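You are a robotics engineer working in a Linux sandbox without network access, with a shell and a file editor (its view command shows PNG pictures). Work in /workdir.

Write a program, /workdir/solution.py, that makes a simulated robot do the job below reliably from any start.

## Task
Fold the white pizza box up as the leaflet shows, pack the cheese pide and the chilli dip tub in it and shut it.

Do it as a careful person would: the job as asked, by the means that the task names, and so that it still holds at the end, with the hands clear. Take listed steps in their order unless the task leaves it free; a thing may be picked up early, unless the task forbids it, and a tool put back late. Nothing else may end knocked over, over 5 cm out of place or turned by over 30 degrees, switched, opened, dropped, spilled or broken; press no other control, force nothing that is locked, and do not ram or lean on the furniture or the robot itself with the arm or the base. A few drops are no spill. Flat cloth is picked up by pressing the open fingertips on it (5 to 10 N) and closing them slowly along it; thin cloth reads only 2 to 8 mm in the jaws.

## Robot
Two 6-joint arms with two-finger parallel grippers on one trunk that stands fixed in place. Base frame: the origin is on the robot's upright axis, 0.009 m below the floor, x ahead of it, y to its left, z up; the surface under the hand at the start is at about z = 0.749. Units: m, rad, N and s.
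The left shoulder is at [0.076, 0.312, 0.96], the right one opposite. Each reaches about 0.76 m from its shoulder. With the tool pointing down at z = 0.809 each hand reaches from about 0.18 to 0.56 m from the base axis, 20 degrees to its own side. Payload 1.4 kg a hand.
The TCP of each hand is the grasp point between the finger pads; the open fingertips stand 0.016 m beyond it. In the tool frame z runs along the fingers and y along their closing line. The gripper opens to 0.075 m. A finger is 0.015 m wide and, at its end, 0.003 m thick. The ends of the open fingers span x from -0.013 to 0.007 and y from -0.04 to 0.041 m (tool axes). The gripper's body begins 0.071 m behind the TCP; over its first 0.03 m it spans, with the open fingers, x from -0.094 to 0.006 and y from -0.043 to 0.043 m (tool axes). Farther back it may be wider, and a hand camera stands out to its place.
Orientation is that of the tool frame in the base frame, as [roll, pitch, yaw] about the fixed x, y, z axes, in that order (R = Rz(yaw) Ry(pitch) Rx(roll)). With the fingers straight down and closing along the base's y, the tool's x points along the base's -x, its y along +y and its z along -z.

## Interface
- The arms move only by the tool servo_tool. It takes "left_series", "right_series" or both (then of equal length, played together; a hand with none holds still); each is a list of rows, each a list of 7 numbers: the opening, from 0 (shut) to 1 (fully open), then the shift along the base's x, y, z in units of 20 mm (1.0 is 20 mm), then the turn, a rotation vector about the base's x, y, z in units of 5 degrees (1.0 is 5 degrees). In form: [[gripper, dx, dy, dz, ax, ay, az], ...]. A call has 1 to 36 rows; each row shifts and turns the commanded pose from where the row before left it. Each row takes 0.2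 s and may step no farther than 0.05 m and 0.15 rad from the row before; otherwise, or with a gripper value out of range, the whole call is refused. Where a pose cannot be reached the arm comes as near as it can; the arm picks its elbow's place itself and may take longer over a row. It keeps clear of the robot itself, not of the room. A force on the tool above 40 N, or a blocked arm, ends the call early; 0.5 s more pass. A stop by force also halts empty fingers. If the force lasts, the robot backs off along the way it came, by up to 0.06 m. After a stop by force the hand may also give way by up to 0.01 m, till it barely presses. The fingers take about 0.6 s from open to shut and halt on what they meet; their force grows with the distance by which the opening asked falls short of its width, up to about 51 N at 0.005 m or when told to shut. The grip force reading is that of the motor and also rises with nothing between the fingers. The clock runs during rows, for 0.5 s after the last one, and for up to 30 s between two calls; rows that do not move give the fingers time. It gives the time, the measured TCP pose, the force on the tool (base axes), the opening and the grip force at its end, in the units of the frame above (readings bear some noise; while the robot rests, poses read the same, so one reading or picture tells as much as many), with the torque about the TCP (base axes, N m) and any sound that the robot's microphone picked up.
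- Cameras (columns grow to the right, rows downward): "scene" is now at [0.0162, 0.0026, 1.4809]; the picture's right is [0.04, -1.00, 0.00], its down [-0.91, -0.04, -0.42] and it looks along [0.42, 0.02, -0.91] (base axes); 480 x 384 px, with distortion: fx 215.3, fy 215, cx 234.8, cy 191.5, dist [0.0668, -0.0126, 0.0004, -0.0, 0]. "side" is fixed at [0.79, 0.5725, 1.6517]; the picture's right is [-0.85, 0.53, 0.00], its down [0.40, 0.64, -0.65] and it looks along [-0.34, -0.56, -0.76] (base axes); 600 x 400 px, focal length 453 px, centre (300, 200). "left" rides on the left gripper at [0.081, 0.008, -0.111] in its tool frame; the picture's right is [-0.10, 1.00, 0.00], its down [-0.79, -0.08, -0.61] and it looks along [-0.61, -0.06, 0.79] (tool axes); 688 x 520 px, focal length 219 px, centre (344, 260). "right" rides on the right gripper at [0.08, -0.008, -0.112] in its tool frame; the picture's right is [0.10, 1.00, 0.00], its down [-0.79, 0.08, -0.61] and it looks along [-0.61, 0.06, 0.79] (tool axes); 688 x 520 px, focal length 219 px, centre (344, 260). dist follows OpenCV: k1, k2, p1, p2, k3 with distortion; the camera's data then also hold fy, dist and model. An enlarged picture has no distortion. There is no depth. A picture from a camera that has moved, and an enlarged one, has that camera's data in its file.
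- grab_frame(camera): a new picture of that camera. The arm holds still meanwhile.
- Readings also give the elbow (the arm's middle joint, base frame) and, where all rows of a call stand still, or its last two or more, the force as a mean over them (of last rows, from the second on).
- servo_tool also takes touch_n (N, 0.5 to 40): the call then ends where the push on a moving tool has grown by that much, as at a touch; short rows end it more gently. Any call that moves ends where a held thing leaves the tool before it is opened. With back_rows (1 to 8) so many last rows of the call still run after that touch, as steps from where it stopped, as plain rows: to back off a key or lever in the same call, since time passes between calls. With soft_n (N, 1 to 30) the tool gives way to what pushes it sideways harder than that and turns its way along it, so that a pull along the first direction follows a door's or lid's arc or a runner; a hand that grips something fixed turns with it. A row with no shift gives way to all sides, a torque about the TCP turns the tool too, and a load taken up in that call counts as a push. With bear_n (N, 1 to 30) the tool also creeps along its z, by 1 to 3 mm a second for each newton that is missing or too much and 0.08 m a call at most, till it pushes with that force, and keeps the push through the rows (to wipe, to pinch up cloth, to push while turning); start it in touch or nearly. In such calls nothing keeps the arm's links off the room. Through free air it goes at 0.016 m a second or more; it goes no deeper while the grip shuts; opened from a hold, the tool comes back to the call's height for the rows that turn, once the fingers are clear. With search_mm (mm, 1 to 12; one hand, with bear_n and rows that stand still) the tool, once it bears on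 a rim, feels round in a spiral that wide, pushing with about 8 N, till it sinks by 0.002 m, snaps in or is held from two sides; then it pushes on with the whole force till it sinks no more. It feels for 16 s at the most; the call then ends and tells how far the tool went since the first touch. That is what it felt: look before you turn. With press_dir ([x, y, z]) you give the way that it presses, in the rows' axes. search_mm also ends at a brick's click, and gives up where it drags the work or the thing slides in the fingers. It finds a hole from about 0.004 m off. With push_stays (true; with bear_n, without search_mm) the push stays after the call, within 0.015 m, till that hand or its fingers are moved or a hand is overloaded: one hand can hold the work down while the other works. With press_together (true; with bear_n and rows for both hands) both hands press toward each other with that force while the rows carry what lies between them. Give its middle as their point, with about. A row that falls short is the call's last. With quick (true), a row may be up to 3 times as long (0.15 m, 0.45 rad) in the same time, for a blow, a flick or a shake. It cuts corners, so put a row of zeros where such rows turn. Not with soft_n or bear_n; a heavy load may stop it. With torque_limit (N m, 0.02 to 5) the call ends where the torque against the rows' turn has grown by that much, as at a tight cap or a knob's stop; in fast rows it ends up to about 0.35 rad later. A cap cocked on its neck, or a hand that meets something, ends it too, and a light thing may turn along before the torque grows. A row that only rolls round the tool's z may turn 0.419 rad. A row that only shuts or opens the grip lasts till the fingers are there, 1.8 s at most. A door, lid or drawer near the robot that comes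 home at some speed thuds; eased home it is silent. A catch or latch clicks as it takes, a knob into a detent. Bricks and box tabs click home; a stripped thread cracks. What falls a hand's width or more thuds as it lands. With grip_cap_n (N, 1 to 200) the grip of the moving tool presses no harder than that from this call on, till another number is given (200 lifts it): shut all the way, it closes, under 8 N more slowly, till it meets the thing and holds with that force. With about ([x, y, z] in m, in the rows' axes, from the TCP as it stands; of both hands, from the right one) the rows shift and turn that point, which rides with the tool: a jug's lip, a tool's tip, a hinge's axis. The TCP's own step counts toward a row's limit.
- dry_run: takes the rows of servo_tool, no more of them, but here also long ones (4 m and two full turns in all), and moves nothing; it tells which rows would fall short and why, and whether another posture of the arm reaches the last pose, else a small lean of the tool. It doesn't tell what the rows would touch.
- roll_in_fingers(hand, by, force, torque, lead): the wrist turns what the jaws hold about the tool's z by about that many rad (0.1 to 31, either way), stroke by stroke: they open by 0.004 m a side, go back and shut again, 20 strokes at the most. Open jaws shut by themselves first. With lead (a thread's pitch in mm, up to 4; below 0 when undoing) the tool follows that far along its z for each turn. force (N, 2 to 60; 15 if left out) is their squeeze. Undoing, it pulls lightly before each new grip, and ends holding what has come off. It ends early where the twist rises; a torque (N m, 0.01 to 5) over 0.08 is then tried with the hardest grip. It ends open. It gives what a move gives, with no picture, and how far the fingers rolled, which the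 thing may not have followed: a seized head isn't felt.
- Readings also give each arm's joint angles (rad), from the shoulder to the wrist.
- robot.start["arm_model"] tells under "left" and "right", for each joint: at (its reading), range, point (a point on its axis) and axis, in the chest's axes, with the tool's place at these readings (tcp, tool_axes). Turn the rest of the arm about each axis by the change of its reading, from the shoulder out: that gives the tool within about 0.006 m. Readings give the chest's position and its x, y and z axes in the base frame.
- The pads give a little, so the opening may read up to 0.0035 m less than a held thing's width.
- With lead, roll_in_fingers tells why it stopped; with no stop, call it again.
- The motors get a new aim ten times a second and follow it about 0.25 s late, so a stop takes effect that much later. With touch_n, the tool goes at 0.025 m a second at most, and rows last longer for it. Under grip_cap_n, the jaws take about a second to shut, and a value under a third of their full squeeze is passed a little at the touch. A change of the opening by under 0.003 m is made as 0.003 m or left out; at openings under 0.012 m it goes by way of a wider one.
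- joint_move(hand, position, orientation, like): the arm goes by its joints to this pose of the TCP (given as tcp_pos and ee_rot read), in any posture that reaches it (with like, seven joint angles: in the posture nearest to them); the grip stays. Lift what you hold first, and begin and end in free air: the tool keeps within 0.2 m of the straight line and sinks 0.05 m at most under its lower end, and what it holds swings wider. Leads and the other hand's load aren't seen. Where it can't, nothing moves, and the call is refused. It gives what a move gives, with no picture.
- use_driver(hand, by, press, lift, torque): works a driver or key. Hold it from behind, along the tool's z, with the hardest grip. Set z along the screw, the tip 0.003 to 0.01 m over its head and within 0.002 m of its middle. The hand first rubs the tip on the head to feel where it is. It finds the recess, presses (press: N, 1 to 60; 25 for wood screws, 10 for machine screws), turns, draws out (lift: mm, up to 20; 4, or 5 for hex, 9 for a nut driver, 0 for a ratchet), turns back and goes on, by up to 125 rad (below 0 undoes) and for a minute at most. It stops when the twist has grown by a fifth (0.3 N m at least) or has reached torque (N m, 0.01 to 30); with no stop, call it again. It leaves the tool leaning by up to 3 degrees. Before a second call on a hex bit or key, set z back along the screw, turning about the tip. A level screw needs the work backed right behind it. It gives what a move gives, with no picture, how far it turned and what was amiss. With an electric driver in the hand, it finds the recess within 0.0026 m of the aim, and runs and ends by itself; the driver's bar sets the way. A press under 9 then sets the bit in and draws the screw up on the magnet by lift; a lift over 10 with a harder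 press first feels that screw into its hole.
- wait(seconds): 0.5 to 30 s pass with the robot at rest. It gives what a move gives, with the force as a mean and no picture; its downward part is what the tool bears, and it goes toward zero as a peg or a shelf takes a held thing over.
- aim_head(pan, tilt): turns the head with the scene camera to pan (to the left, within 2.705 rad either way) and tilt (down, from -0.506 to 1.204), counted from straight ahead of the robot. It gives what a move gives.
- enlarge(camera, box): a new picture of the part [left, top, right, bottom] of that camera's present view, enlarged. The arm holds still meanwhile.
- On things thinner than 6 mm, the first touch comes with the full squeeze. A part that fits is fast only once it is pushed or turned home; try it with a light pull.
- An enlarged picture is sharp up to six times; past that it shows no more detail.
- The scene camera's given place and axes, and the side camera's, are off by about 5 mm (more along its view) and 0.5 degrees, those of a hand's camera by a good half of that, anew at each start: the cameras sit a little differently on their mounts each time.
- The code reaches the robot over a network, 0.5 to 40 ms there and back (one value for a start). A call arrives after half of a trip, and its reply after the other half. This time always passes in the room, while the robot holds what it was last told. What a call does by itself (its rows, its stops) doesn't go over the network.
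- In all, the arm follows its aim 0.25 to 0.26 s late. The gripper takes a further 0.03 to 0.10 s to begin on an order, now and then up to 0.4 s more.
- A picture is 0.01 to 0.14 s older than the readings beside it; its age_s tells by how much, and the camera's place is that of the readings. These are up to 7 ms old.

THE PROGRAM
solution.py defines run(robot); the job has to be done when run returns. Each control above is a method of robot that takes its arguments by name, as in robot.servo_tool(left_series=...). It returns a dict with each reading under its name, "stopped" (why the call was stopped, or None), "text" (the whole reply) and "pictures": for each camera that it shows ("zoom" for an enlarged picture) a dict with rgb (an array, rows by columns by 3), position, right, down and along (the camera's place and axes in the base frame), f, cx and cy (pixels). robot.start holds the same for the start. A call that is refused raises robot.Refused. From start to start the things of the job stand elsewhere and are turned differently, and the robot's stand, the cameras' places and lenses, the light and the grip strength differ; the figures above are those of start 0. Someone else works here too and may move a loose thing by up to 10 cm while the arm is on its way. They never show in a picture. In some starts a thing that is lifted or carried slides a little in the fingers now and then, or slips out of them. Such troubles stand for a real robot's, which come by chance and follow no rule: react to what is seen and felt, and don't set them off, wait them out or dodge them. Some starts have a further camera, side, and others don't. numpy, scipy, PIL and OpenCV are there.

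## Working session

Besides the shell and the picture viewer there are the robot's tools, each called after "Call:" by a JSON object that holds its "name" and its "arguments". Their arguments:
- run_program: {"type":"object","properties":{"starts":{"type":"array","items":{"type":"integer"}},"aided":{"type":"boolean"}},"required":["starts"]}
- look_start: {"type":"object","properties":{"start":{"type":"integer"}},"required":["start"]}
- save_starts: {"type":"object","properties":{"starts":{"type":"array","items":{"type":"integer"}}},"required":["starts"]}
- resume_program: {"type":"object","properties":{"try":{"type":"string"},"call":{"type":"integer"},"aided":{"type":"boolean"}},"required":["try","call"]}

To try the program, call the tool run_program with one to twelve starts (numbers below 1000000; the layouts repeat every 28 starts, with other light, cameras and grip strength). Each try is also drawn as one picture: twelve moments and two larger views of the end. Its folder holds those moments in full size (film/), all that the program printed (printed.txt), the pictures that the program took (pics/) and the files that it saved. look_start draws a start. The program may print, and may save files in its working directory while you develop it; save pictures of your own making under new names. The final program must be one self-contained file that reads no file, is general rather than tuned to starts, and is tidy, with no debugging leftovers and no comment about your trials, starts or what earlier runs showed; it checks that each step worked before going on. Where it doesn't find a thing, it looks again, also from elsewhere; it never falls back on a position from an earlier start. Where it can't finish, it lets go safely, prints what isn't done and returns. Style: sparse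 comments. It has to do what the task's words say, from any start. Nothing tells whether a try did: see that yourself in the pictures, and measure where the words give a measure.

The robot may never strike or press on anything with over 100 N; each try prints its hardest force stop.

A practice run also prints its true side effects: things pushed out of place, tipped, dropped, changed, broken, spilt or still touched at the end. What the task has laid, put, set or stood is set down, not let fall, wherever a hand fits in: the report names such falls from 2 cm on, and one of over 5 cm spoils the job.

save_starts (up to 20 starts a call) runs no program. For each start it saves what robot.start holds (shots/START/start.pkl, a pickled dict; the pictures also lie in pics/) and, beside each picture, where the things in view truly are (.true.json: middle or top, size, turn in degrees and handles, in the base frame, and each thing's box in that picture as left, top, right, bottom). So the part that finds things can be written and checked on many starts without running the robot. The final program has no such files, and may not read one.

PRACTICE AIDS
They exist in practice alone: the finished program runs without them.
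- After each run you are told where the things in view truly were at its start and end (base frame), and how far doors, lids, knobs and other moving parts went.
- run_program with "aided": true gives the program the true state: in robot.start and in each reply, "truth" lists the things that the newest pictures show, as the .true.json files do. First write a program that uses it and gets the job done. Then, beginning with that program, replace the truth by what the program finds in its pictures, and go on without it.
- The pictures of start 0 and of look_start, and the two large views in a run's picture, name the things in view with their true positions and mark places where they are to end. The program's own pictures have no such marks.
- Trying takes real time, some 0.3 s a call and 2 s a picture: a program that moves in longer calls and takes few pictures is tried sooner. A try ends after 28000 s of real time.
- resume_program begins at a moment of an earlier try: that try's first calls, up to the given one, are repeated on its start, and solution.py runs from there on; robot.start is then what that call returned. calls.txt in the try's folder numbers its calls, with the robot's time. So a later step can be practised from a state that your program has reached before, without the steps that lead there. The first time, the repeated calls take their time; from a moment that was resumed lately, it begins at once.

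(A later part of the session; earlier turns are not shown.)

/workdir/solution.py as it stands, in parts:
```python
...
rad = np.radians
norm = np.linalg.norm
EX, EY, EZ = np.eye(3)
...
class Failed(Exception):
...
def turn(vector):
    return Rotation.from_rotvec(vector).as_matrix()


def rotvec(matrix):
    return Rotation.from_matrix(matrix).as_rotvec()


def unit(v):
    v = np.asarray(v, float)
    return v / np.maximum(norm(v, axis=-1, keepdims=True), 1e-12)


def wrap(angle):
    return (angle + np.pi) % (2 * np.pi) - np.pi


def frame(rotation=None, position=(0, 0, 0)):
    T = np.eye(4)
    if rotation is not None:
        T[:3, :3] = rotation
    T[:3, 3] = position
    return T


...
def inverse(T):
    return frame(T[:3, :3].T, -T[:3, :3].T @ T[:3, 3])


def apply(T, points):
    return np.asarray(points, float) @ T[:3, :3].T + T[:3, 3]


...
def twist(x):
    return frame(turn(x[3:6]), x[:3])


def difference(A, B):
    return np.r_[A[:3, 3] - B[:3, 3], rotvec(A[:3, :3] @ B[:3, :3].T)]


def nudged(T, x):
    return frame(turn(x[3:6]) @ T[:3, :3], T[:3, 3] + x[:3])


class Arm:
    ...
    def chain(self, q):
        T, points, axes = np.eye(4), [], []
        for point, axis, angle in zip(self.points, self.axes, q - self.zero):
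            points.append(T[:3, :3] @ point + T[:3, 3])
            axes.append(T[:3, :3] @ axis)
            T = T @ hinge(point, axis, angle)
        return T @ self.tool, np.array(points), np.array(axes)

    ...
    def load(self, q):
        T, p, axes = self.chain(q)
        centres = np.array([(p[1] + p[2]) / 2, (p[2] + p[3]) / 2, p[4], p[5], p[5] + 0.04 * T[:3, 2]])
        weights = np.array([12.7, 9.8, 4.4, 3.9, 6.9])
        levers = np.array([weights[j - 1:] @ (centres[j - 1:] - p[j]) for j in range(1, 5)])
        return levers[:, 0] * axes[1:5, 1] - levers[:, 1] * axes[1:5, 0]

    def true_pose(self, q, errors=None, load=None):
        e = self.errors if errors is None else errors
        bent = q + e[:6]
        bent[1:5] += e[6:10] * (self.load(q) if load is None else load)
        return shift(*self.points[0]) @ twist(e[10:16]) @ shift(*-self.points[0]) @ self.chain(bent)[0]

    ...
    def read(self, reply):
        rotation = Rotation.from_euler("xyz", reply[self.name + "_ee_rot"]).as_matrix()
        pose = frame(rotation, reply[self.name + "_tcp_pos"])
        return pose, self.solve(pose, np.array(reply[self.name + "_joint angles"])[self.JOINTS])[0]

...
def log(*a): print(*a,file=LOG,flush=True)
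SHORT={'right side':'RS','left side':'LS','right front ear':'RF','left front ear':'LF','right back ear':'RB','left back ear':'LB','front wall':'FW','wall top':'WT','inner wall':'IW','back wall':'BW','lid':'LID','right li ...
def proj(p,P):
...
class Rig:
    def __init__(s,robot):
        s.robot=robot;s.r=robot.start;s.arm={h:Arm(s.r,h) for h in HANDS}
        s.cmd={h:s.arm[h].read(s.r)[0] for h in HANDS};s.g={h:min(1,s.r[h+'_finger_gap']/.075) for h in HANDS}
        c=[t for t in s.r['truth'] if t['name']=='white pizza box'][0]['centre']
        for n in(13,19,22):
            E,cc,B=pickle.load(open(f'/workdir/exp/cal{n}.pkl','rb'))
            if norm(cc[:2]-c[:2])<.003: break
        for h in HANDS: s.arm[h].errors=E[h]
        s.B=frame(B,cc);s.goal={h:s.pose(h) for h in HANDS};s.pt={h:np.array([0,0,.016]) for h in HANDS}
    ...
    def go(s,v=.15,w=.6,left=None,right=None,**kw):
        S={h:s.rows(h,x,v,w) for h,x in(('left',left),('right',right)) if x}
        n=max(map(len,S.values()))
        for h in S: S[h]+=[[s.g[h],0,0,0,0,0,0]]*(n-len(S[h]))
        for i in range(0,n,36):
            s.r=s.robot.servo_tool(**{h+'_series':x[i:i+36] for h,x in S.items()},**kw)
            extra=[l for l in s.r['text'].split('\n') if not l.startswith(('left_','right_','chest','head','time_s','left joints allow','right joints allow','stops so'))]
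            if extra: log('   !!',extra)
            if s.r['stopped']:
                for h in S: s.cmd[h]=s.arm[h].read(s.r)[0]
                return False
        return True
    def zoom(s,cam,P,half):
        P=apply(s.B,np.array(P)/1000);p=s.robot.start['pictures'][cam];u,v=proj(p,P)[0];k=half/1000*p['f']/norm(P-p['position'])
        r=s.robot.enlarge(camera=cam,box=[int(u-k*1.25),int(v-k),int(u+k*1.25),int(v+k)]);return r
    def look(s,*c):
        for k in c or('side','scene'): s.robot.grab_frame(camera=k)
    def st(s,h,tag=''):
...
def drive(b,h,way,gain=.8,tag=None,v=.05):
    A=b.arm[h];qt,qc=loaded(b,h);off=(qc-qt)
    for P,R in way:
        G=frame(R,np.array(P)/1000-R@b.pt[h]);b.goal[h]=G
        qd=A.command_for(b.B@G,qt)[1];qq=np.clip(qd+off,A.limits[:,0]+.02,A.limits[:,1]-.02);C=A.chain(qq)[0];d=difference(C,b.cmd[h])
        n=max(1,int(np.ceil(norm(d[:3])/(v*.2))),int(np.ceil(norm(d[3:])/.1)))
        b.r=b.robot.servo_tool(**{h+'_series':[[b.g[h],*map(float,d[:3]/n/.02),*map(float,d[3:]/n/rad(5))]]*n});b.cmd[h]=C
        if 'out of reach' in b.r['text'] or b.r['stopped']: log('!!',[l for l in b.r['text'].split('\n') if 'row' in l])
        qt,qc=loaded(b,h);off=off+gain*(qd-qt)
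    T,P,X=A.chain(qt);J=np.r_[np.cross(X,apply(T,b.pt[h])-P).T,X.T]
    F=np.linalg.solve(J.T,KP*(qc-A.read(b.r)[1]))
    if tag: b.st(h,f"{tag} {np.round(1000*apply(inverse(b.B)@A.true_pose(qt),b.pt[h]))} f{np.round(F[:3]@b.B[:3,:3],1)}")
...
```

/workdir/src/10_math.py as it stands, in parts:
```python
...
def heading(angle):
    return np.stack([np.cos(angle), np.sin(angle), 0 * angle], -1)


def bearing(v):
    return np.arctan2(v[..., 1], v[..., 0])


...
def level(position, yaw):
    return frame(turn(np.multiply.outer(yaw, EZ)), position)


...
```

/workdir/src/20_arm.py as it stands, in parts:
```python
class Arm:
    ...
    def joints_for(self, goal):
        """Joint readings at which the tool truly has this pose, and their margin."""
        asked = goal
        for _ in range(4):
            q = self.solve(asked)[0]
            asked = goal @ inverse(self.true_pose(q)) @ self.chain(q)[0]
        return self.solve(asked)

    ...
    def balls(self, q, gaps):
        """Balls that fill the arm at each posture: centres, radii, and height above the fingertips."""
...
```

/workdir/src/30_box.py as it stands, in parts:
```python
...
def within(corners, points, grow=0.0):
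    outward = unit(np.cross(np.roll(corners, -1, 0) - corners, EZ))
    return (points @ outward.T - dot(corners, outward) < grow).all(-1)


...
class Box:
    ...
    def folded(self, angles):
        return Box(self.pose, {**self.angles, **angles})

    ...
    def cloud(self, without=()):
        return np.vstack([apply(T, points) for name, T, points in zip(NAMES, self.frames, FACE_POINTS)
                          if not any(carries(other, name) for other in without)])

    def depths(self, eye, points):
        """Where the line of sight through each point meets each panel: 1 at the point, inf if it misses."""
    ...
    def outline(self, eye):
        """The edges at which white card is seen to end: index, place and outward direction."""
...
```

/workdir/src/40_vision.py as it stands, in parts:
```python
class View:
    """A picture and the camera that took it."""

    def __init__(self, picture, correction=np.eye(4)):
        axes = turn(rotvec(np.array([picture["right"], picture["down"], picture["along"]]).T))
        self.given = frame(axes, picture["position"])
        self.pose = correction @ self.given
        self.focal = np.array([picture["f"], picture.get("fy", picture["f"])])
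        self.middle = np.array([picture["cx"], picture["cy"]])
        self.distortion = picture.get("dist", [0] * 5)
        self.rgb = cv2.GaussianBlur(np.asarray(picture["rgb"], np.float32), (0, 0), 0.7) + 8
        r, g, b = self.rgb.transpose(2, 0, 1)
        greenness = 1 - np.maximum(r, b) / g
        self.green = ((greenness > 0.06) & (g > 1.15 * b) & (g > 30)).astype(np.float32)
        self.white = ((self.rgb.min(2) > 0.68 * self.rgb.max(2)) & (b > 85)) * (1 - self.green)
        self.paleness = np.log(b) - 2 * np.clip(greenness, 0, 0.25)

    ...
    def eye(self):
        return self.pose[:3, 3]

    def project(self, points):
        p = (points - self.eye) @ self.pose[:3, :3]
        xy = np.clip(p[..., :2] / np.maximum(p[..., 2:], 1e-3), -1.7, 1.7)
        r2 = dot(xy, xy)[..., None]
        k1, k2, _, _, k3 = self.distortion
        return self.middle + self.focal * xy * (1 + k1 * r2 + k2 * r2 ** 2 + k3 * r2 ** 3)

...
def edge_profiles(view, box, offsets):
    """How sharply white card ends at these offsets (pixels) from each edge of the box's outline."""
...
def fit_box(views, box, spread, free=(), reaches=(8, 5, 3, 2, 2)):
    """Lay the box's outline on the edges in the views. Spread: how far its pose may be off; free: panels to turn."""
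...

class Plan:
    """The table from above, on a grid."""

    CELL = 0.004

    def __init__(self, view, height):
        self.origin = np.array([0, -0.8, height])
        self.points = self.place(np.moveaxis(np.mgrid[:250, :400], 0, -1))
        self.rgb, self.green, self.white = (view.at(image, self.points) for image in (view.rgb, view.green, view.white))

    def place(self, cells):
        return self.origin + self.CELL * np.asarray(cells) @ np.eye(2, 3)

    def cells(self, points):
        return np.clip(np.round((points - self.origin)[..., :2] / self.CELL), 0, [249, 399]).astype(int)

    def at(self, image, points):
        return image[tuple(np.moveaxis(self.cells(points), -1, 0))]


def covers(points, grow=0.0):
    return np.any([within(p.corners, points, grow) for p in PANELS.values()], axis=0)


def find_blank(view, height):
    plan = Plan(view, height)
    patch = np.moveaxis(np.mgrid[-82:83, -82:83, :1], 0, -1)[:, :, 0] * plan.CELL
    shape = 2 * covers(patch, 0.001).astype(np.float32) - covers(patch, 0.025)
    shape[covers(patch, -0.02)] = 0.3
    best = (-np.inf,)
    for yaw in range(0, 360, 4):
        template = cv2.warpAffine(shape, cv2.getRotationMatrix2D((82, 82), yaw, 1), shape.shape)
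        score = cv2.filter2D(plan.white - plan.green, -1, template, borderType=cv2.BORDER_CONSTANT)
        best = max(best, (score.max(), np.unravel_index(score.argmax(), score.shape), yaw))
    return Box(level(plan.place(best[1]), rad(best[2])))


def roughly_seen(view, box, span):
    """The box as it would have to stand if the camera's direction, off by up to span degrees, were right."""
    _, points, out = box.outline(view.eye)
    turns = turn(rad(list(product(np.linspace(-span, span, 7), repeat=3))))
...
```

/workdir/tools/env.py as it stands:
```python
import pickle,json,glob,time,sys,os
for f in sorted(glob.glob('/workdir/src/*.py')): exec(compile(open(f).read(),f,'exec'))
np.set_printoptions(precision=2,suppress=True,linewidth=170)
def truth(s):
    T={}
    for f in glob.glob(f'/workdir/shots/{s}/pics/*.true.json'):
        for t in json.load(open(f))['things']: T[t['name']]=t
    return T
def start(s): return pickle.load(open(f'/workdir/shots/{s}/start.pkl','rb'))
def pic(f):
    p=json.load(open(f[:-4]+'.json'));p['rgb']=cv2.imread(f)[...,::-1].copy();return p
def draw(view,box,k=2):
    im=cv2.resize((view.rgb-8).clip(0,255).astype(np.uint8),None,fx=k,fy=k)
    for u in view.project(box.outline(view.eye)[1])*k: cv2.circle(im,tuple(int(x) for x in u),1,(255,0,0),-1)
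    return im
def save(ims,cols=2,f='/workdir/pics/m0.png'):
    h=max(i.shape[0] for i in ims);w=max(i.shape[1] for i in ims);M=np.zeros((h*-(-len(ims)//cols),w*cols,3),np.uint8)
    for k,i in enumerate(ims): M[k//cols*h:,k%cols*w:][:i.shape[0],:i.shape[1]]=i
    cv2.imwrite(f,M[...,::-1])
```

View /workdir/pics/m0.png

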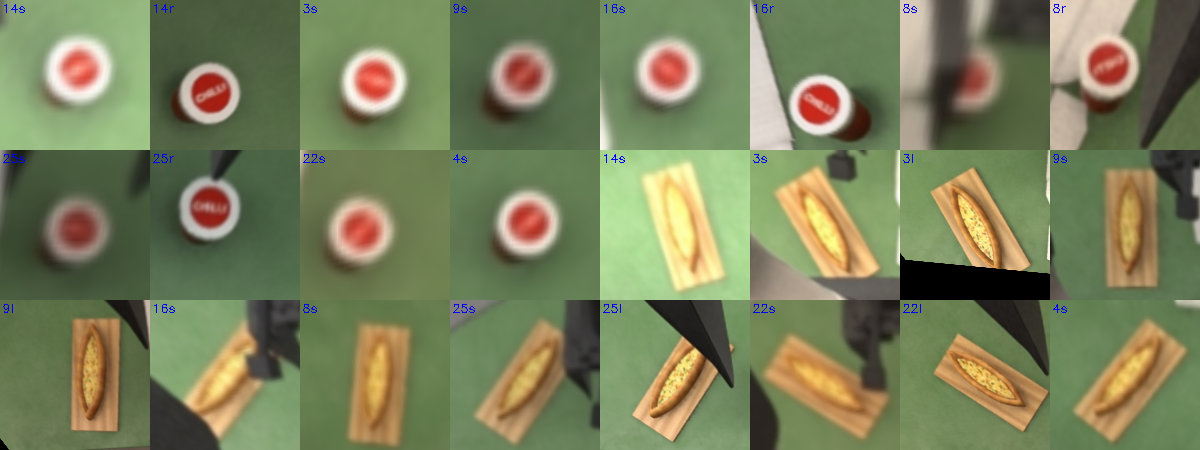

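```bash
cd /workdir && python3 - <<'E'
s=open('src/40_vision.py').read()
s=s.replace("def __init__(self, picture, correction=np.eye(4)):","def __init__(self, picture, correction=np.eye(4), gains=(1, 1, 1)):")
s=s.replace('(0, 0), 0.7) + 8','(0, 0), 0.7) * np.float32(gains) + 8')
s=s[:s.index('class Plan:')]+'''class Plan:
    """A level square about a centre, as seen from above."""

    def __init__(self, view, centre, half, cell):
        self.centre, self.cell, self.count = np.array(centre), cell, int(half / cell)
        self.points = self.centre + self.patch(half)
        self.rgb, self.green, self.white = (view.at(image, self.points) for image in (view.rgb, view.green, view.white))

    def patch(self, half):
        n = int(half / self.cell)
        return self.cell * np.moveaxis(np.mgrid[-n:n + 1, -n:n + 1, :1], 0, -1)[:, :, 0]

    def at(self, image, points):
        cells = np.clip(np.round((points - self.centre) / self.cell).astype(int) + self.count, 0, 2 * self.count)
        return image[cells[..., 0], cells[..., 1]]

    def distance_to(self, mask):
        outside, inside = (cv2.distanceTransform(m.astype(np.uint8), cv2.DIST_L2, 5) for m in (~mask, mask))
        return self.cell * (np.minimum(outside, 1e3) - np.minimum(inside, 1e3))

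    def match(self, layers, yaws=(0,)):
        """The best sum of (image, template) pairs over all places and yaws: score and pose."""
        best = (-np.inf,)
        for yaw in yaws:
            score = 0
            for image, template in layers:
                spin = cv2.getRotationMatrix2D((len(template) // 2,) * 2, float(yaw), 1)
                template = cv2.warpAffine(np.float32(template), spin, template.shape)
                score += cv2.filter2D(np.float32(image), -1, template, borderType=cv2.BORDER_CONSTANT)
            best = max(best, (score.max(), np.unravel_index(score.argmax(), score.shape), yaw))
        return best[0], level(self.points[best[1]], rad(best[2]))


def mean_over(mask):
    return mask / mask.sum()


def covers(points, grow=0.0):
    return np.any([within(p.corners, points, grow) for p in PANELS.values()], axis=0)


def whole_table(view, height):
    return Plan(view, (0.4, 0, height), 0.72, 0.004)


def find_blank(view, height):
    plan = whole_table(view, height)
    patch = plan.patch(0.33)
    card = covers(patch, 0.001)
    shape = np.where(plan.distance_to(card) < -0.025, 0.3, 2.0 * card - covers(patch, 0.025))
    return Box(plan.match([(plan.white - plan.green, shape)], range(0, 360, 4))[1])


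def find_tub(plan):
    """The middle of the tub's lid, a red label in a white ring, if the plan shows it."""
    r, g, b = plan.rgb.transpose(2, 0, 1) + 1
    red = np.clip(4 * (r - g) / r - 0.6, 0, 1) * (g - b < 0.2 * r) * (r > 60)
    radius = norm(plan.patch(0.036), axis=-1)
    label, ring, around = (mean_over((radius >= a) & (radius < b)) for a, b in mm((0, 16), (17, 24), (25, 35)))
    score, pose = plan.match([(red, label - ring), (plan.white, ring - label - 0.2 * around), (plan.green, -label - ring)])
    return pose[:3, 3] if score > 0.6 else None


def white_balance(view, box):
    colours = view.at(view.rgb, box.cloud())[view.at(view.white, box.cloud()) > 0.9] - 8
    colour = np.median(colours, 0) if len(colours) > 50 else np.ones(3)
    return colour.mean() / colour


def best_move(view, box, moves, blur):
    """The one of these moves after which the box's outline has card inside it and table outside it."""
    _, points, out = box.outline(view.eye)
    inner, outer = (apply(moves[:, None], (points + s * out)[::3]) for s in (-blur, blur))
    score = dot(view.at(view.white, inner), view.at(view.green, outer)) - view.at(view.green, inner).sum(-1)
    return Box(moves[score.argmax()] @ box.pose, box.angles)


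def camera_turns(view, span):
    turns = turn(rad(list(product(np.linspace(-span, span, 7), repeat=3))))
    return frame(turns, view.eye - turns @ view.eye)


def slides(box, span, count):
    steps = np.linspace(-span, span, count)
    x, y, yaw = np.array(list(product(steps, steps, 5 * steps))).T
    return box.pose @ level(np.c_[x, y, 0 * x], yaw) @ inverse(box.pose)


def find_angle(views, box, name, angles):
    """The box with this panel at the angle that the views bear out best."""
    carried = CARRIED[NAMES.index(name)]

    def support(candidate):
        faces = np.vstack([apply(T, p) for T, p, moves in zip(candidate.frames, FACE_POINTS, carried) if moves])
        total = 0
        for view in views:
            index, *_, step = edge_profiles(view, candidate, np.arange(-1.5, 1.6, 0.75))
            total += (np.clip(step.max(1) / 0.2, 0, 1) - 0.35)[carried[EDGE_OWNER[index]]].sum()
            total -= 0.5 * view.at(view.green, faces).sum()
        return total

    return max((box.folded({name: angle}) for angle in angles), key=support)


'''
open('src/40_vision.py','w').write(s)
E
cat > src/50_motion.py <<'E'
OPEN = 75
FINGERTIP = 0.016
STIFFNESS = np.array([80, 80, 80, 10, 10, 10.0])
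FLEX = 0.001 * np.array([1, 1, 1.5, 9, 13, 13])
Row = namedtuple("Row", "part point rotation gap force edge")


def attitude(spin=0, out=0, back=0, yaw=0):
    """The right hand's rotation: fingers down, camera to the front; spun, leant to the front and outward, yawed."""
    down = np.array([[0, -1, 0], [-1, 0, 0], [0, 0, -1.0]])
    return turn(EZ * rad(yaw)) @ turn(EY * rad(out)) @ turn(EX * rad(back)) @ turn(EZ * rad(spin)) @ down


class Path:
    """The way of a fingertip (finger 1 or -1) or of the middle between both (0), in mm from an origin.

    It is written for the box's right side and mirrored for its left."""

    def __init__(self, hand, origin, finger=0, side=None, rows=()):
        self.hand, self.origin, self.finger, self.side = hand, origin, finger, side or hand.side
        self.rows = list(rows)

    def to(self, point=None, rotation=None, gap=None, force=None, edge=None, part=None, speed=80):
        goal = Row(part, point, rotation, gap, force, edge)
        last = self.rows[-1] if self.rows else Row("start", point, rotation, gap, (0, 0, 0), edge or 0)
        goal = Row(*(a if b is None else b for a, b in zip(last, goal)))
        spin = rotvec(goal.rotation @ last.rotation.T)
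        way = max(norm(np.subtract(goal.point, last.point)), 100 * norm(spin), abs(goal.gap - last.gap) / 2)
        count = int(np.ceil(max(way / (0.2 * speed), norm(np.subtract(goal.force, last.force)) / 5, 1)))
        for t in np.arange(1, count + 1) / count:
            point, gap, force, edge = (np.multiply(last[i], 1 - t) + np.multiply(goal[i], t) for i in (1, 3, 4, 5))
            self.rows.append(Row(goal.part, point, turn(t * spin) @ last.rotation, gap, force, edge))
        return self

    def pick(self, rows):
        return Path(self.hand, self.origin, self.finger, self.side, rows)

    def __getitem__(self, part):
        return self.pick([row for row in self.rows if row.part == part])

    def solve(self):
        """For each row: joint angles, their offsets that give the force, the opening, and the margin of reach."""
        _, points, rotations, gaps, forces, edges = map(np.array, zip(*self.rows))
        axes = self.origin[:3, :3] * [self.side, 1, 1]
        points = self.origin[:3, 3] + MM * points @ axes.T
        rotations = axes @ rotations * [1, self.side, 1]
        tips = np.c_[MM * edges, -self.side * self.finger * MM * gaps / 2, np.full(len(gaps), FINGERTIP)]
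        q, margin = self.hand.joints_for(frame(rotations, points) @ frame(np.eye(3), -tips))
        tool, pivots, joint_axes = self.hand.chain(q)
        push = dot(np.cross(joint_axes, apply(tool, tips)[:, None] - pivots), (forces @ axes.T)[:, None])
        push *= 1 / STIFFNESS + FLEX
        return q, push, MM * gaps, np.minimum(margin, self.hand.solve(self.hand.chain(q + push)[0])[1])


class Hand(Arm):
    """An arm with its present readings and orders."""

    def __init__(self, start, name):
        super().__init__(start, name)
        self.read(start)
        self.aim, self.opening, self.trim = self.q, self.gap, np.zeros(6)
        self.astray, self.gains = False, (1, 1, 1)
        self.home = self.solve(frame(attitude(-90 - 50 * self.side), self.shoulder + mm(150, -210 * self.side, 20)))[0]

    def read(self, reply):
        rotation = Rotation.from_euler("xyz", reply[self.name + "_ee_rot"]).as_matrix()
        self.reading = frame(rotation, reply[self.name + "_tcp_pos"])
        self.q = self.solve(self.reading)[0]
        self.gap = reply[self.name + "_finger_gap"]

    def bent(self):
        return self.q - FLEX * STIFFNESS * (self.aim - self.q)

    def pose(self):
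        return self.true_pose(self.bent())

    def tip(self):
        return apply(self.pose(), FINGERTIP * EZ)

    def force(self):
        """The push of the fingertips, from how far each joint trails its aim."""
        tool, pivots, axes = self.chain(self.q)
        friction = np.array([0.7, 1.2, 1.2, 0.12, 0.1, 0.06])
        levers = np.cross(axes, apply(tool, FINGERTIP * EZ) - pivots) / friction[:, None]
        return np.linalg.lstsq(levers, STIFFNESS * (self.aim - self.q) / friction, rcond=None)[0]

    def rows_to(self, aims, gaps):
        poses = self.chain(np.r_[[self.aim], aims])[0]
        steps = difference(poses[1:], poses[:-1]) / np.repeat([0.02, rad(5)], 3)
        return np.c_[np.clip(gaps / (MM * OPEN), 0, 1), steps]


class Room:
    """What the arms have to keep clear of."""

    def __init__(self, table, points, arms=()):
        self.table, self.tree = table, cKDTree(points)
        self.arms = [(cKDTree(c[:, r == size].reshape(-1, 3)), size) for c, r, _ in arms for size in np.unique(r)]

    def slack(self, hand, q, gaps, touching=0.0):
        """The least room to spare in these postures; so much of the fingers' ends may touch things."""
        centres, radii, heights = hand.balls(q, gaps)
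        body = heights > touching
        near = np.minimum(self.tree.query(centres[:, body], distance_upper_bound=0.07)[0], centres[:, body, 2] - self.table)
        beyond = np.maximum(centres - hand.shoulder - mm(90, 0, -75), 0)
        slacks = [near - radii[body] - 0.002, np.hypot(beyond[..., 0], beyond[..., 2]) - radii - 0.016]
        slacks += [tree.query(centres, distance_upper_bound=0.1)[0] - radii - size - 0.024 for tree, size in self.arms]
        return min(s.min() for s in slacks)

    def best(self, paths, touching=0.02, enough=0.006):
        """The first of these paths that leaves enough room, or else the roomiest."""
        best, most = None, -0.003
        for path in paths:
            q, push, gaps, margin = path.pick(path.rows[::-2]).solve()
            slack = 0.1 * (margin.min() - 0.06)
            if slack > most:
                slack = min(slack, self.slack(path.hand, q, gaps, touching))
            if slack > most:
                best, most = path, slack
            if slack >= enough:
                break
        if best is None:
            raise Failed("no way for the hand within reach")
        log("    plan", best.hand.name, round(most * 1000), getattr(best, "note", ""))  #dev
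        return best


def sweep(path):
    q, push, gaps, _ = path.pick(path.rows[::-2]).solve()
    return path.hand.balls(np.r_[q, q + push], np.r_[gaps, gaps])


def padded(rows, count):
    return rows[np.minimum(np.arange(count), len(rows) - 1)]


class Rig:
    """Moves both arms."""

    def __init__(self, robot):
        self.robot = robot
        self.left, self.right = self.hands = [Hand(robot.start, name) for name in ("left", "right")]

    def other(self, hand):
        return self.left if hand is self.right else self.right

    def call(self, tool, **arguments):
        reply = getattr(self.robot, tool)(**arguments)
        for hand in self.hands:
            hand.read(reply)
        return reply

    def send(self, orders, **options):
        """Play joint aims and openings, given for each hand that moves."""
        count = max(len(aims) for aims, _ in orders.values())
        orders = {hand: np.c_[np.r_[[hand.aim], padded(aims, count)], np.r_[hand.opening, padded(gaps, count)]]
                  for hand, (aims, gaps) in orders.items()}
        rows = np.array([hand.rows_to(o[1:, :6], o[1:, 6]) for hand, o in orders.items()])
        splits = 1 + np.maximum(norm(rows[..., 1:4], axis=-1) / 2.3, norm(rows[..., 4:], axis=-1) / 1.6).max(0) // 1
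        times = np.concatenate([i + np.arange(1, n + 1) / n for i, n in enumerate(splits)])
        for chunk in np.array_split(times, -(-len(times) // 36)):
            parts = {hand: np.transpose([np.interp(chunk, range(count + 1), column) for column in o.T])
                     for hand, o in orders.items()}
            series = {hand.name + "_series": hand.rows_to(p[:, :6], p[:, 6]).tolist() for hand, p in parts.items()}
            reply = self.call("servo_tool", **series, **options)
            for hand, part in parts.items():
                hand.aim, hand.opening = part[-1, :6], part[-1, 6]
            if reply["stopped"] or "out of reach" in reply["text"]:
                for hand in parts:
                    hand.aim, hand.trim, hand.astray = hand.q, np.zeros(6), True
                raise Failed("the arm stopped short: %s" % (reply["stopped"] or "out of reach"))

    def play(self, *paths, **options):
        orders = {}
        for path in paths:
            q, push, gaps, _ = path.solve()
            orders[path.hand] = (q + push + np.outer(0.5 ** np.arange(1, len(q) + 1), path.hand.trim), gaps)
            path.hand.trim = np.zeros(6)
        self.send(orders, **options)
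        trace(self, paths)  #dev

    def follow(self, *paths, settle=4, most=14, **options):
        """Play row by row, pushing harder (up to so many newtons) where a hand is held back."""
        solved = {path.hand: path.solve() for path in paths}
        count = max(len(path.rows) for path in paths)
        for i in range(count + settle):
            rows = {hand: [column[min(i, len(column) - 1)] for column in s] for hand, s in solved.items()}
            self.send({hand: (np.clip([q + push + hand.trim], *(hand.limits + [0.02, -0.02]).T), np.array([gap]))
                       for hand, (q, push, gap, _) in rows.items()}, **options)
            miss = 0
            for hand, (q, *_) in rows.items():
                miss = max(miss, norm(apply(hand.true_pose(q), FINGERTIP * EZ) - hand.tip()))
                hand.trim = (hand.trim + 0.8 * (q - hand.bent())) * min(1, most / norm(hand.force()))
            trace(self, paths, i)  #dev
            if i >= count - 1 and miss < 0.001:
                break
        trace(self, paths)  #dev
        return miss

    def route(self, hand, goal, gap, room):
        """Joint aims from where the hand is to a posture, over the things in the room."""
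        def raised(q, rise, retreat):
            T = hand.chain(q)[0]
            inward = unit((hand.shoulder - T[:3, 3]) * [1, 1, 0])
            for back in np.arange(retreat, 0.2, 0.02):
                via, margin = hand.solve(nudged(T, np.r_[rise * EZ + back * inward, 0, 0, 0]))
                if rise and margin > 0.04:
                    return via
            return q

        best, most = None, -np.inf
        for rise, retreat in product((0, 0.04, 0.08, 0.13, 0.2), (0, 0.06)):
            ends = [q if norm(q - hand.home) < 0.1 else raised(q, rise, retreat) for q in (hand.aim, goal)]
            corners = [hand.aim, *ends, goal]
            legs = [np.linspace(a, b, 1 + int(np.ceil(abs((b - a) * [12, 12, 12, 9, 9, 7.5]).max())))[1:]
                    for a, b in zip(corners, corners[1:])]
            aims = np.vstack(legs + [goal])
            slack = room.slack(hand, aims, np.full(len(aims), max(gap, hand.opening)))
            if slack > most + 0.002:
                best, most = aims, slack
            if slack > 0.012:
                break
        return best

    def travel(self, room, *paths, **options):
        """Bring each hand to where its path starts."""
        orders = {}
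        for path in paths:
            q, _, gaps, _ = path["start"].solve()
            aims = self.route(path.hand, q[0], gaps[0], room)
            orders[path.hand] = (aims, np.linspace(path.hand.opening, gaps[0], len(aims) + 1)[1:])
        self.send(orders, **options)

    def park(self, room, *hands):
        away = [hand for hand in hands or self.hands if norm(hand.aim - hand.home) > 0.01]
        if away:
            self.send({hand: (self.route(hand, hand.home, 0, room), np.array([hand.opening])) for hand in away})
        for hand in away:
            if hand.astray:
                T = hand.chain(hand.home)[0]
                self.call("joint_move", hand=hand.name, position=T[:3, 3].tolist(),
                          orientation=Rotation.from_matrix(T[:3, :3]).as_euler("xyz").tolist())
                hand.astray = False


E
cat > src/60_bench.py <<'E'
TUB_HEIGHT = 0.032
BLANK_MIDDLE = mm(0, 54, 0)


class Bench(Rig):
    """Keeps track of the things on the table."""

    def __init__(self, robot):
        super().__init__(robot)
        self.table = self.left.shoulder[2] - 0.22
        self.correction, self.gains = np.eye(4), (1, 1, 1)
        self.box = self.tub = self.wide = None
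        self.clutter = np.zeros((1, 3))

    def room(self, *paths, without=(), extra=()):
        points = [self.clutter, *extra]
        if self.box:
            points.append(self.box.cloud(without))
        if self.tub is not None and "tub" not in without:
            points.append(self.tub + 0.025 * heading(np.arange(0, 6.2, 0.3)))
        return Room(self.table, np.vstack(points), [sweep(path) for path in paths])

    def scene(self):
        self.wide = View(self.call("grab_frame", camera="scene")["pictures"]["scene"], self.correction, self.gains)
        return self.wide

    def close_up(self, points, border=12):
        pixels = self.wide.project(points)
        size = self.wide.white.shape[::-1]
        corners = np.clip([pixels.min(0) - border, pixels.max(0) + border], 0, size).astype(int)
        reply = self.call("enlarge", camera="scene", box=corners.ravel().tolist())
        return View(reply["pictures"]["zoom"], self.correction, self.gains)

    def hand_view(self, hand):
        view = View(self.call("grab_frame", camera=hand.name)["pictures"][hand.name], gains=hand.gains)
        view.pose = hand.true_pose(hand.q) @ inverse(hand.reading) @ view.given @ twist(hand.errors[16:])
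        return view

    def first_look(self):
        """Find the flat blank, which then serves as the gauge for the table and the head's camera."""
        self.park(self.room())
        for pan in (0, 0.3, -0.3):
            self.call("aim_head", pan=pan, tilt=1.1)
            view = self.scene()
            fit = fit_box([view], find_blank(view, self.table), [0.02] * 3 + [0, 0, 0.1], reaches=(4, 3, 2, 2))
            if fit.count > 220:
                break
        else:
            raise Failed("the flat box is not in sight")
        self.gains = white_balance(view, fit.box)
        seen = fit_box([self.close_up(fit.box.cloud())], fit.box, [0.01] * 3 + [0.008, 0.008, 0.03]).box
        self.box = Box(level(seen.centre, seen.yaw))
        self.correction = self.box.pose @ inverse(seen.pose)
        self.table = self.box.centre[2]

    def look(self, **ranges):
        """With the hands away, find the box again, and the angles of the panels named."""
        self.park(self.room())
        ranges = {name.replace("_", " "): span for name, span in ranges.items()}
        box = self.box
        for attempt in range(3):
            if attempt:
                box = best_move(self.scene(), self.box, slides(self.box, 0.07 * attempt, 23), 0.008)
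            view = self.close_up(np.r_[box.cloud(), box.folded({name: span[0] for name, span in ranges.items()}).cloud()])
            box = best_move(view, box, slides(box, 0.028, 15), 0.004)
            box = fit_box([view], box, [0.01, 0.01, 0, 0, 0, 0.05], reaches=(5, 3, 2)).box
            for name, (low, high) in ranges.items():
                box = find_angle([view], box, name, np.arange(low, high, 2.0))
            fit = fit_box([view], box, [0.01, 0.01, 0, 0, 0, 0.05], [n for n in NAMES if box[n] > 10], (3, 2, 2))
            if fit.count > 0.6 * len(fit.box.outline(view.eye)[0]):
                self.box = fit.box
                compare(self, fit, view)  #dev
                return
        raise Failed("the box is not in sight")

    def survey(self):
        """Map the free table, the things that stand on it, and the tub."""
        view = self.scene()
        self.tub = find_tub(whole_table(view, self.table + TUB_HEIGHT))
        self.plan = plan = whole_table(view, self.table)
        flat = plan.points.reshape(-1, 3)
        card = np.isfinite(self.box.depths(view.eye, flat).min(0)).reshape(plan.green.shape)
        free = (plan.green > 0.5) | (plan.distance_to(card) < 0.012)
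        if self.tub is not None:
            free |= norm(np.cross(unit(plan.points - view.eye), self.tub - 0.016 * EZ - view.eye), axis=-1) < 0.042
        free = cv2.medianBlur(free.astype(np.uint8), 5)
        labels = cv2.connectedComponents(free)[1]
        hull = cv2.convexHull(cv2.findNonZero((labels == plan.at(labels, self.box.centre)).astype(np.uint8)))
        self.overhang = plan.distance_to(cv2.fillConvexPoly(0 * free, hull, 1) > 0)
        taken = (free == 0) & (self.overhang < -0.025)
        self.space = plan.distance_to(taken)
        self.clutter = np.r_[[np.zeros(3)], plan.points[taken] + np.outer(np.clip(-self.space[taken], 0.008, 0.03), EZ)]

    def sight(self, hand):
        """Look at the box with a hand's camera and learn from it how the arm truly stands."""
        view = self.hand_view(hand)
        known = len(hand.sightings) > 5
        guess = best_move(view, self.box, camera_turns(view, 2 if known else 7), 0.008)
        fit = fit_box([view], guess, [0.02] * 3 + [0.1] * 3, reaches=(12, 8, 5, 3, 2, 2))
        moved = norm(apply(self.box.pose @ inverse(fit.box.pose), hand.tip()) - hand.tip())
        log("    sight", hand.name, fit.count, round(moved * 1000, 1))  #dev
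        if fit.count < 80 or moved > (0.008 if known else 0.04):
            return False
        if not hand.sightings:
            hand.gains = white_balance(view, fit.box)
        doubt = inverse(fit.information[:6, :6] + 100 * np.eye(6)) + np.diag([0.0004] * 3 + [0.002] * 3) ** 2
        hand.sightings.append((hand.q, inverse(hand.reading) @ view.given, inverse(view.pose) @ fit.box.pose,
                               self.box.pose, np.linalg.cholesky(inverse(doubt)).T))
        hand.calibrate()
        return True

    def calibrate(self):
        stances = [((90, -40, 110), 0, 0, 10), ((150, -40, 70), 0, 45, 0), ((130, -90, 60), 0, 10, 25),
                   ((40, -90, 70), 90, 0, 0), ((90, -20, 90), 90, 25, 15), ((120, 0, 70), 140, 10, 10),
                   ((20, -40, 60), 45, 15, 10), ((60, -30, 70), -45, 10, 20), ((130, -60, 60), -20, 0, 0),
                   ((90, 30, 130), 30, 30, 35)]
        for hand in self.hands:
            if len(hand.sightings) > 6:
                continue
            middle = np.clip(apply(self.box.pose, BLANK_MIDDLE), [0.42, -0.06, 0], [0.44, 0.06, 1])
            for point, spin, out, back in stances:
                room = self.room()
                self.travel(room, room.best(Path(hand, level(middle, rad(-90))).to(point, attitude(spin, out + a, back + b), OPEN)
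                                            for a, b in ((0, 0), (10, 10), (0, -15), (20, 20), (20, -20), (-20, 0))))
                self.call("wait", seconds=0.5)
                self.sight(hand)
            self.park(self.room())
            if len(hand.sightings) <= 6:
                hand.sightings = []
                raise Failed("the %s hand's camera does not find the box" % hand.name)


E
cat > src/70_job.py <<'E'
LEANS = sorted(product((0, 12, 24, 36), (0, 12, 24, 36)), key=lambda lean: np.hypot(*lean))


def pressing(hand, origin, point, rotation, force, hover=70):
    x, y = point
    path = Path(hand, origin).to((x, y, hover), rotation, 0)
    return path.to((x, y, 14), part="press").to((x, y, 1), speed=40).to((x, y, 3), force=(0, 0, -force))


def let_go(path, hover=70):
    x, y, _ = path.rows[-1].point
    return path.to(force=(0, 0, 0), part="leave").to((x, y, hover))


class Job(Bench):
    def crowding(self, poses, room):
        rim = apply(poses[..., None, :, :], EDGE_POINT[EDGE_CUT][::5])
        return (np.maximum(room - self.plan.at(self.space, rim).min(-1), 0) / 0.01) ** 2

    def work_place(self):
        """A pose for the blank, lid away from the robot, that both hands reach and that is clear of other things."""
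        x, y, yaw = np.array(list(product(np.arange(0.35, 0.48, 0.01), np.arange(-0.2, 0.1, 0.01), range(-16, 17, 4)))).T
        poses = level(np.c_[x, y, 0 * x + self.table], rad(yaw - 90))
        front = apply(poses[:, None], mm((-135, -120, 0), (135, -120, 0)))
        beside = apply(poses[:, None], mm((-185, -10, 0), (185, -10, 0)))
        cost = ((x - 0.34) / 0.04) ** 2 + (y / 0.05) ** 2 + (yaw / 10) ** 2 + self.crowding(poses, 0.035)
        cost += (np.maximum(self.plan.at(self.overhang, front).max(-1) + 0.005, 0) / 0.01) ** 2
        cost += (np.maximum(0.05 - self.plan.at(self.space, beside).min(-1), 0) / 0.01) ** 2
        return poses[cost.argmin()]

    def slide_way(self, goal):
        """Poses that take the blank to the goal, clear of other things and on the table."""
        start, end = (apply(pose, BLANK_MIDDLE) for pose in (self.box.pose, goal))
        detours = np.array(list(product(np.arange(-0.12, 0.121, 0.015), np.arange(-0.21, 0.121, 0.015), [0])))
        bends = (norm(detours[:, None] - detours, axis=-1) / 0.03) ** 2
        straight = norm(detours, axis=1).argmin()
        short = wrap(bearing(goal[:3, 0]) - self.box.yaw)
        ways = []
        for angle in [short] + [short - np.sign(short) * 2 * np.pi] * int(abs(short) > rad(140)):
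            t = np.linspace(0, 1, max(6, int(abs(angle) / rad(10)) + 2))
            poses = level((start + np.outer(t, end - start))[:, None] + detours, 0.0)
            poses = poses @ level(np.zeros(3), self.box.yaw + t * angle)[:, None] @ level(-BLANK_MIDDLE, 0.0)
            costs = self.crowding(poses, 0.035)
            costs += (np.maximum(self.plan.at(self.overhang, apply(poses, BLANK_MIDDLE)) + 0.21, 0) / 0.02) ** 2
            total, steps = np.where(np.arange(len(detours)) == straight, 0, np.inf), []
            for cost in costs[1:]:
                steps.append((total + bends).argmin(1))
                total = (total + bends).min(1) + cost + 1
            nodes = [straight]
            for step in steps[::-1]:
                nodes.insert(0, step[nodes[0]])
            ways.append((total[straight], poses[np.arange(len(t)), nodes]))
        return min(ways, key=lambda way: way[0])[1]

    def drag_paths(self, hand, way):
        spots = mm(*[(s * x, y, 0) for s in (1, -1) for x, y in
                     ((143, -45), (143, 0), (143, 45), (95, -140), (95, 170), (95, 220), (70, 262), (0, 262), (0, -140))])
        tracks = apply(way[:, None], spots)
        middles = apply(way, BLANK_MIDDLE)[:, None]
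        merit = (hand.side * (middles - tracks)[..., 1]).min(0)
        merit -= np.maximum(norm((tracks - hand.shoulder)[..., :2], axis=-1).max(0) - 0.45, 0)
        merit -= self.plan.at(self.overhang, tracks).max(0) > -0.03
        origin = level(self.table * EZ, rad(-90))
        for i in np.argsort(-merit)[:3]:
            track = apply(inverse(origin), tracks[:, i]) / MM * [hand.side, 1, 0]
            for (out, back), spin in product(LEANS, (45, 90, 0)):
                path = pressing(hand, origin, track[0, :2], attitude(spin, out, back), 7, hover=45)
                for x, y, _ in track[1:]:
                    path.to((x, y, 3), part="drag", speed=60)
                yield let_go(path, 45)

    def place_blank(self):
        for _ in range(10):
            self.survey()
            goal = self.work_place()
            way = self.slide_way(goal)
            self.clear_tub(way)
            miss = difference(goal, self.box.pose)
            log("  goal", goal[:2, 3], deg(bearing(goal[:3, 0])), "miss", (miss[:2] * 1000).round(), deg(miss[5]).round())  #dev
            if norm(miss[:3]) < 0.015 and abs(miss[5]) < rad(5):
                return
            way = way[:8]
            right = self.room().best(self.drag_paths(self.right, way))
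            left = self.room(right).best(self.drag_paths(self.left, way))
            self.travel(self.room(), left, right)
            if self.sight(self.right):
                for part in ("press", "drag", "leave"):
                    self.play(left[part], right[part])
            self.look()
        raise Failed("the blank does not slide into place")

    def tub_paths(self, spot):
        origin = level(self.tub - TUB_HEIGHT * EZ, rad(-90))
        x, y, _ = apply(inverse(origin), spot) / MM
        for lean, yaw in product((0, 12, 24, 36), (0, 30, -30, 60, 90, -60)):
            path = Path(self.right, origin).to((0, 0, 65), attitude(0, 0, lean, yaw), OPEN)
            path.to((0, 0, 13), part="down", speed=50).to(gap=30, part="grip")
            path.to((0, 0, 27), part="carry").to((x, y, 27)).to((x, y, 10), speed=30)
            yield path.to(gap=OPEN, part="leave").to().to((x, y, 65))

    def clear_tub(self, way):
        """Set the tub aside if it stands where the blank or the hands have to go."""
        if self.tub is None:
            raise Failed("the tub is not in sight")
        swept = cKDTree(apply(way[:, None], GRID[covers(GRID)]).reshape(-1, 3)[:, :2])
        beside = apply(way[-1], mm((190, -10, 0), (160, -120, 0), (170, 150, 0)))[:, :2]

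        def space(points):
            return np.minimum(swept.query(points[..., :2])[0], cKDTree(beside).query(points[..., :2])[0] - 0.025)

        if space(self.tub) > 0.055:
            return
        spots = np.array(list(product(np.arange(0.27, 0.52, 0.015), np.arange(-0.56, -0.15, 0.015), [self.table])))
        cost = norm(spots - self.tub, axis=1) + 10 * np.maximum(0.1 - space(spots), 0)
        cost += 20 * np.maximum(self.plan.at(self.overhang, spots) + 0.06, 0)
        cost += 5 * np.maximum(0.035 - self.plan.at(self.space, spots), 0)
        spot = spots[cost.argmin()]
        for _ in range(3):
            path = self.room(without=["tub"]).best(self.tub_paths(spot))
            self.travel(self.room(), path)
            expected, self.tub = self.tub, find_tub(Plan(self.hand_view(self.right), self.tub, 0.15, 0.001))
            log("  tub", expected, self.tub, "to", spot)  #dev
            if self.tub is None:
                raise Failed("the tub is not where it was seen")
            if norm(self.tub - expected) < 0.006:
                break
        path.origin = level(self.tub - TUB_HEIGHT * EZ, rad(-90))
        self.play(path["down"])
        self.play(path["grip"], grip_cap_n=8)
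        self.call("wait", seconds=1)
        self.play(path["carry"])
        self.play(path["leave"])
        self.tub = spot + TUB_HEIGHT * EZ
        self.park(self.room())

    def steps(self):
        return [self.first_look, self.calibrate, self.place_blank]


E
mkdir -p dev && cat > dev/dev.py <<'E'
import pickle,os,time,traceback,json,glob
np.set_printoptions(precision=3,suppress=True,linewidth=200)
LOG=open('log.txt','w');FINE=open('fine.txt','w')
def log(*a): print(*a,file=LOG,flush=True);print(*a,file=FINE,flush=True)
TRUE={'front wall':'front','wall top':'rim','inner wall':'inner','back wall':'back','right lid wing':'right wing','left lid wing':'left wing','lid flap':'flap'}
def short(n): return ''.join(w[0] for w in n.split()).upper().replace('E','') if ' ' in n else n
class Spy:
    def __init__(s,robot): s.robot=robot;s.start=robot.start;s.Refused=robot.Refused;s.n=0;s.T={};s.note(s.start)
    def note(s,r):
        s.r=r;s.fresh=set()
        for t in r.get('truth') or []:
            n=t['name'].replace('white pizza box ','');s.T[TRUE.get(n,n)]=t;s.fresh.add(TRUE.get(n,n))
    def __getattr__(s,n):
        def f(**k):
            s.n+=1;r=getattr(s.robot,n)(**k);s.note(r)
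            extra=[l for l in r['text'].split('\n') if l and not l.startswith(('left_','right_','chest','head','time_s','left joints allow','right joints allow','stops so'))]
            if extra and n=='servo_tool': log('   !!',s.n,' | '.join(extra)[:260])
            return r
        return f
def state(job):
    T=job.robot.T;b=T.get('white pizza box')
    if not b: return ''
    was=job.__dict__.setdefault('shown',{});a=''
    for n in NAMES:
        if n in T and abs(T[n]['now']-was.get(n,0))>1.9: was[n]=T[n]['now'];a+=f" {short(n)}={T[n]['now']:.0f}"
    p=np.r_[np.array(b['centre'])*1000,b['yaw'],b['tilt']]
    if abs(p-was.setdefault('box',p)).max()>1.9: a+=f" box+{(p-was['box']).round().astype(int)}";was['box']=p
    return a
def trace(job,paths,i=None):
    out=[]
    for p in paths:
        h=p.hand;r=p.rows[-1 if i is None else min(i,len(p.rows)-1)];M=p.origin[:3,:3]*[p.side,1,1]
        at=(apply(h.pose(),[MM*r.edge,-p.side*p.finger*h.gap/2,FINGERTIP])-p.origin[:3,3])@M/MM
        I=lambda v:' '.join(str(int(x)) for x in np.round(v))
        out.append(f"{h.name[0]}.{r.part} ({I(at)}) e({I(at-r.point)}) F({I(h.force()@M)})"+(f" g{h.gap*1000:.0f}" if abs(h.gap/MM-r.gap)>1 else ''))
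    if i is None: log('    ',*out,state(job))
    else:
        keep=dict(job.__dict__.get('shown',{}));print('       ',i,*out,state(job),file=FINE);job.shown=keep
def compare(job,fit,view):
    T=job.robot.T;b=fit.box;t=T.get('white pizza box')
    log('   look',job.robot.n,f"{fit.count}/{len(b.outline(view.eye)[0])}",(b.centre[:2]*1000).round(),round(deg(b.yaw)),((b.centre-t['centre'])[:2]*1000).round() if t else '',*[f"{short(n)}={b[n]:.0f}"+(f"/{T[n]['now']:.0f}" if n in T else '') for n in NAMES if b[n]>10 or T.get(n,{}).get('now',0)>5])
def pack(job):
    d={k:v for k,v in job.__dict__.items() if k not in('robot','hands','left','right')}
    for k,v in d.items():
        if isinstance(v,(Box,View,Plan)): d[k]=('obj',type(v).__name__,v.__dict__)
    return d,[h.__dict__ for h in job.hands],job.robot.n,job.robot.r['time_s']
def unpack(robot,f):
    d,H,n,_=pickle.load(open(f,'rb'));job=Job.__new__(Job);job.robot=robot;robot.n=n
    def make(c,dd): o=object.__new__(globals()[c]);o.__dict__.update(dd);return o
    for k,v in d.items(): setattr(job,k,make(*v[1:]) if isinstance(v,tuple) and len(v)==3 and isinstance(v[0],str) else v)
    job.left,job.right=job.hands=[make('Hand',h) for h in H];return job
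def checkpoint(job,tag):
    pickle.dump(pack(job),open(f'cp{job.robot.n}_{job.robot.r["time_s"]:.0f}.pkl','wb'));log('== CP',job.robot.n,tag,'t',round(job.robot.r['time_s']),'real',round(time.time()-T0))
T0=time.time()
def run(robot):
    robot=Spy(robot);t=robot.start['time_s']
    if t>1:
        def d(f):
            _,H,_,tt=pickle.load(open(f,'rb'));return abs(tt-t)*.01+sum(norm(h['reading'][:3,3]-robot.start[h['name']+'_tcp_pos']) for h in H)
        f=min([f for f in glob.glob('/workdir/runs/*/cp*.pkl') if abs(float(f[:-4].split('_')[-1])-t)<1.5],key=d);log('resume',f);job=unpack(robot,f)
    else: job=Job(robot)
    try: script(job,t>1)
    except Exception: log(traceback.format_exc()[-900:])
E
cat > tools/build <<'E'
#!/bin/bash
# dev build: sources + dev shim + script from stdin
cd /workdir; cat src/*.py dev/dev.py - > solution.py; python3 -c "compile(open('solution.py').read(),'s','exec')"
E
chmod +x tools/build; cat > /tmp/t.py <<'E'
exec(open('/workdir/tools/env.py').read())
log=lambda *a:0
class R:
    def __init__(s,st): s.start=st
    def grab_frame(s,camera): return s.start
ims=[]
for s in (3,4,9,11,14,16,17,20,21,25,27,22):
    st=start(s);j=Job(R(st));v=j.scene();j.box=fit_box([v],find_blank(v,.74),[.02,.02,.02,0,0,.1],reaches=(4,3,2,2)).box;j.table=j.box.centre[2];j.gains=white_balance(v,j.box)
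    t=time.time();j.survey();g=j.work_place();w=j.slide_way(g);print(s,g[:2,3],round(deg(bearing(g[:3,0]))),len(w),None if j.tub is None else (j.tub-truth(s)['chilli dip tub']['centre'])[:2],round(time.time()-t,1))
    im=(j.plan.rgb-8).clip(0,255).astype(np.uint8);im[j.space<0]=(255,0,255);im[j.overhang>0]//=2
    for T in list(w[::2])+[g]:
        c=np.round((apply(T,EDGE_POINT[EDGE_CUT])-j.plan.centre)/.004).astype(int)+j.plan.count;im[c[:,0],c[:,1]]=(255,0,0) if T is g else (0,0,255)
    ims.append(im[::-1,::-1][60:270,20:-20])
save(ims,4)
E
python3 /tmp/t.py
```

```text
3 [0.36 0.  ] -86 19 [-0.01  0.  ] 0.6
4 [0.35 0.01] -90 6 [-0. -0.] 0.3
9 [ 0.37 -0.07] -86 11 [ 0. -0.] 0.3
11 [ 0.35 -0.03] -74 6 [-0.01 -0.  ] 0.3
14 [0.35 0.09] -82 21 [-0.  0.] 0.5
16 [0.35 0.03] -90 18 [0.01 0.01] 0.5
17 [0.35 0.  ] -90 6 [-0.01  0.  ] 0.3
20 [0.36 0.02] -90 18 [-0.  0.] 0.5
21 [ 0.35 -0.01] -94 6 [ 0.01 -0.01] 0.3
25 [ 0.35 -0.15] -74 6 [-0. -0.] 0.3
27 [0.35 0.  ] -90 6 [-0. -0.] 0.3
22 [ 0.35 -0.02] -94 6 [-0.    0.01] 0.3
```

View /workdir/pics/m0.png

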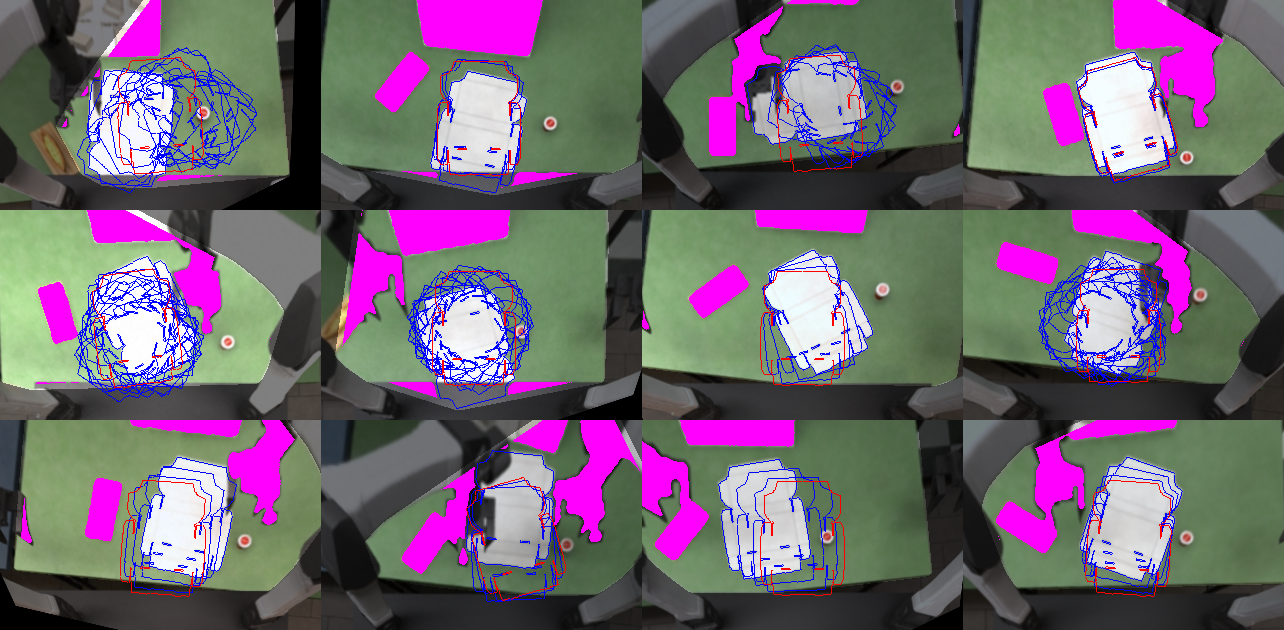

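```bash
cd /workdir && sed -i 's/taken = (free == 0) & (self.overhang < -0.025)/taken = (free == 0) \& (self.overhang < -0.025) \& (plan.points[..., 0] > 0.2)/' src/60_bench.py && tools/build <<'E'
def script(job,resumed):
    job.first_look();job.calibrate();checkpoint(job,'cal');job.place_blank();checkpoint(job,'placed')
E
cat > tools/lg <<'E'
#!/bin/bash
# lg [pattern-to-drop] : logs of the newest run call
n=$(ls /workdir/runs|tail -1|cut -d_ -f1)
for d in /workdir/runs/${n}_*; do echo "#### $(basename $d)"; grep -Ev "${1:-^$}" $d/log.txt | sed 's/  */ /g' | cut -c1-${2:-200}; done
E
```

```text
(no output)
```

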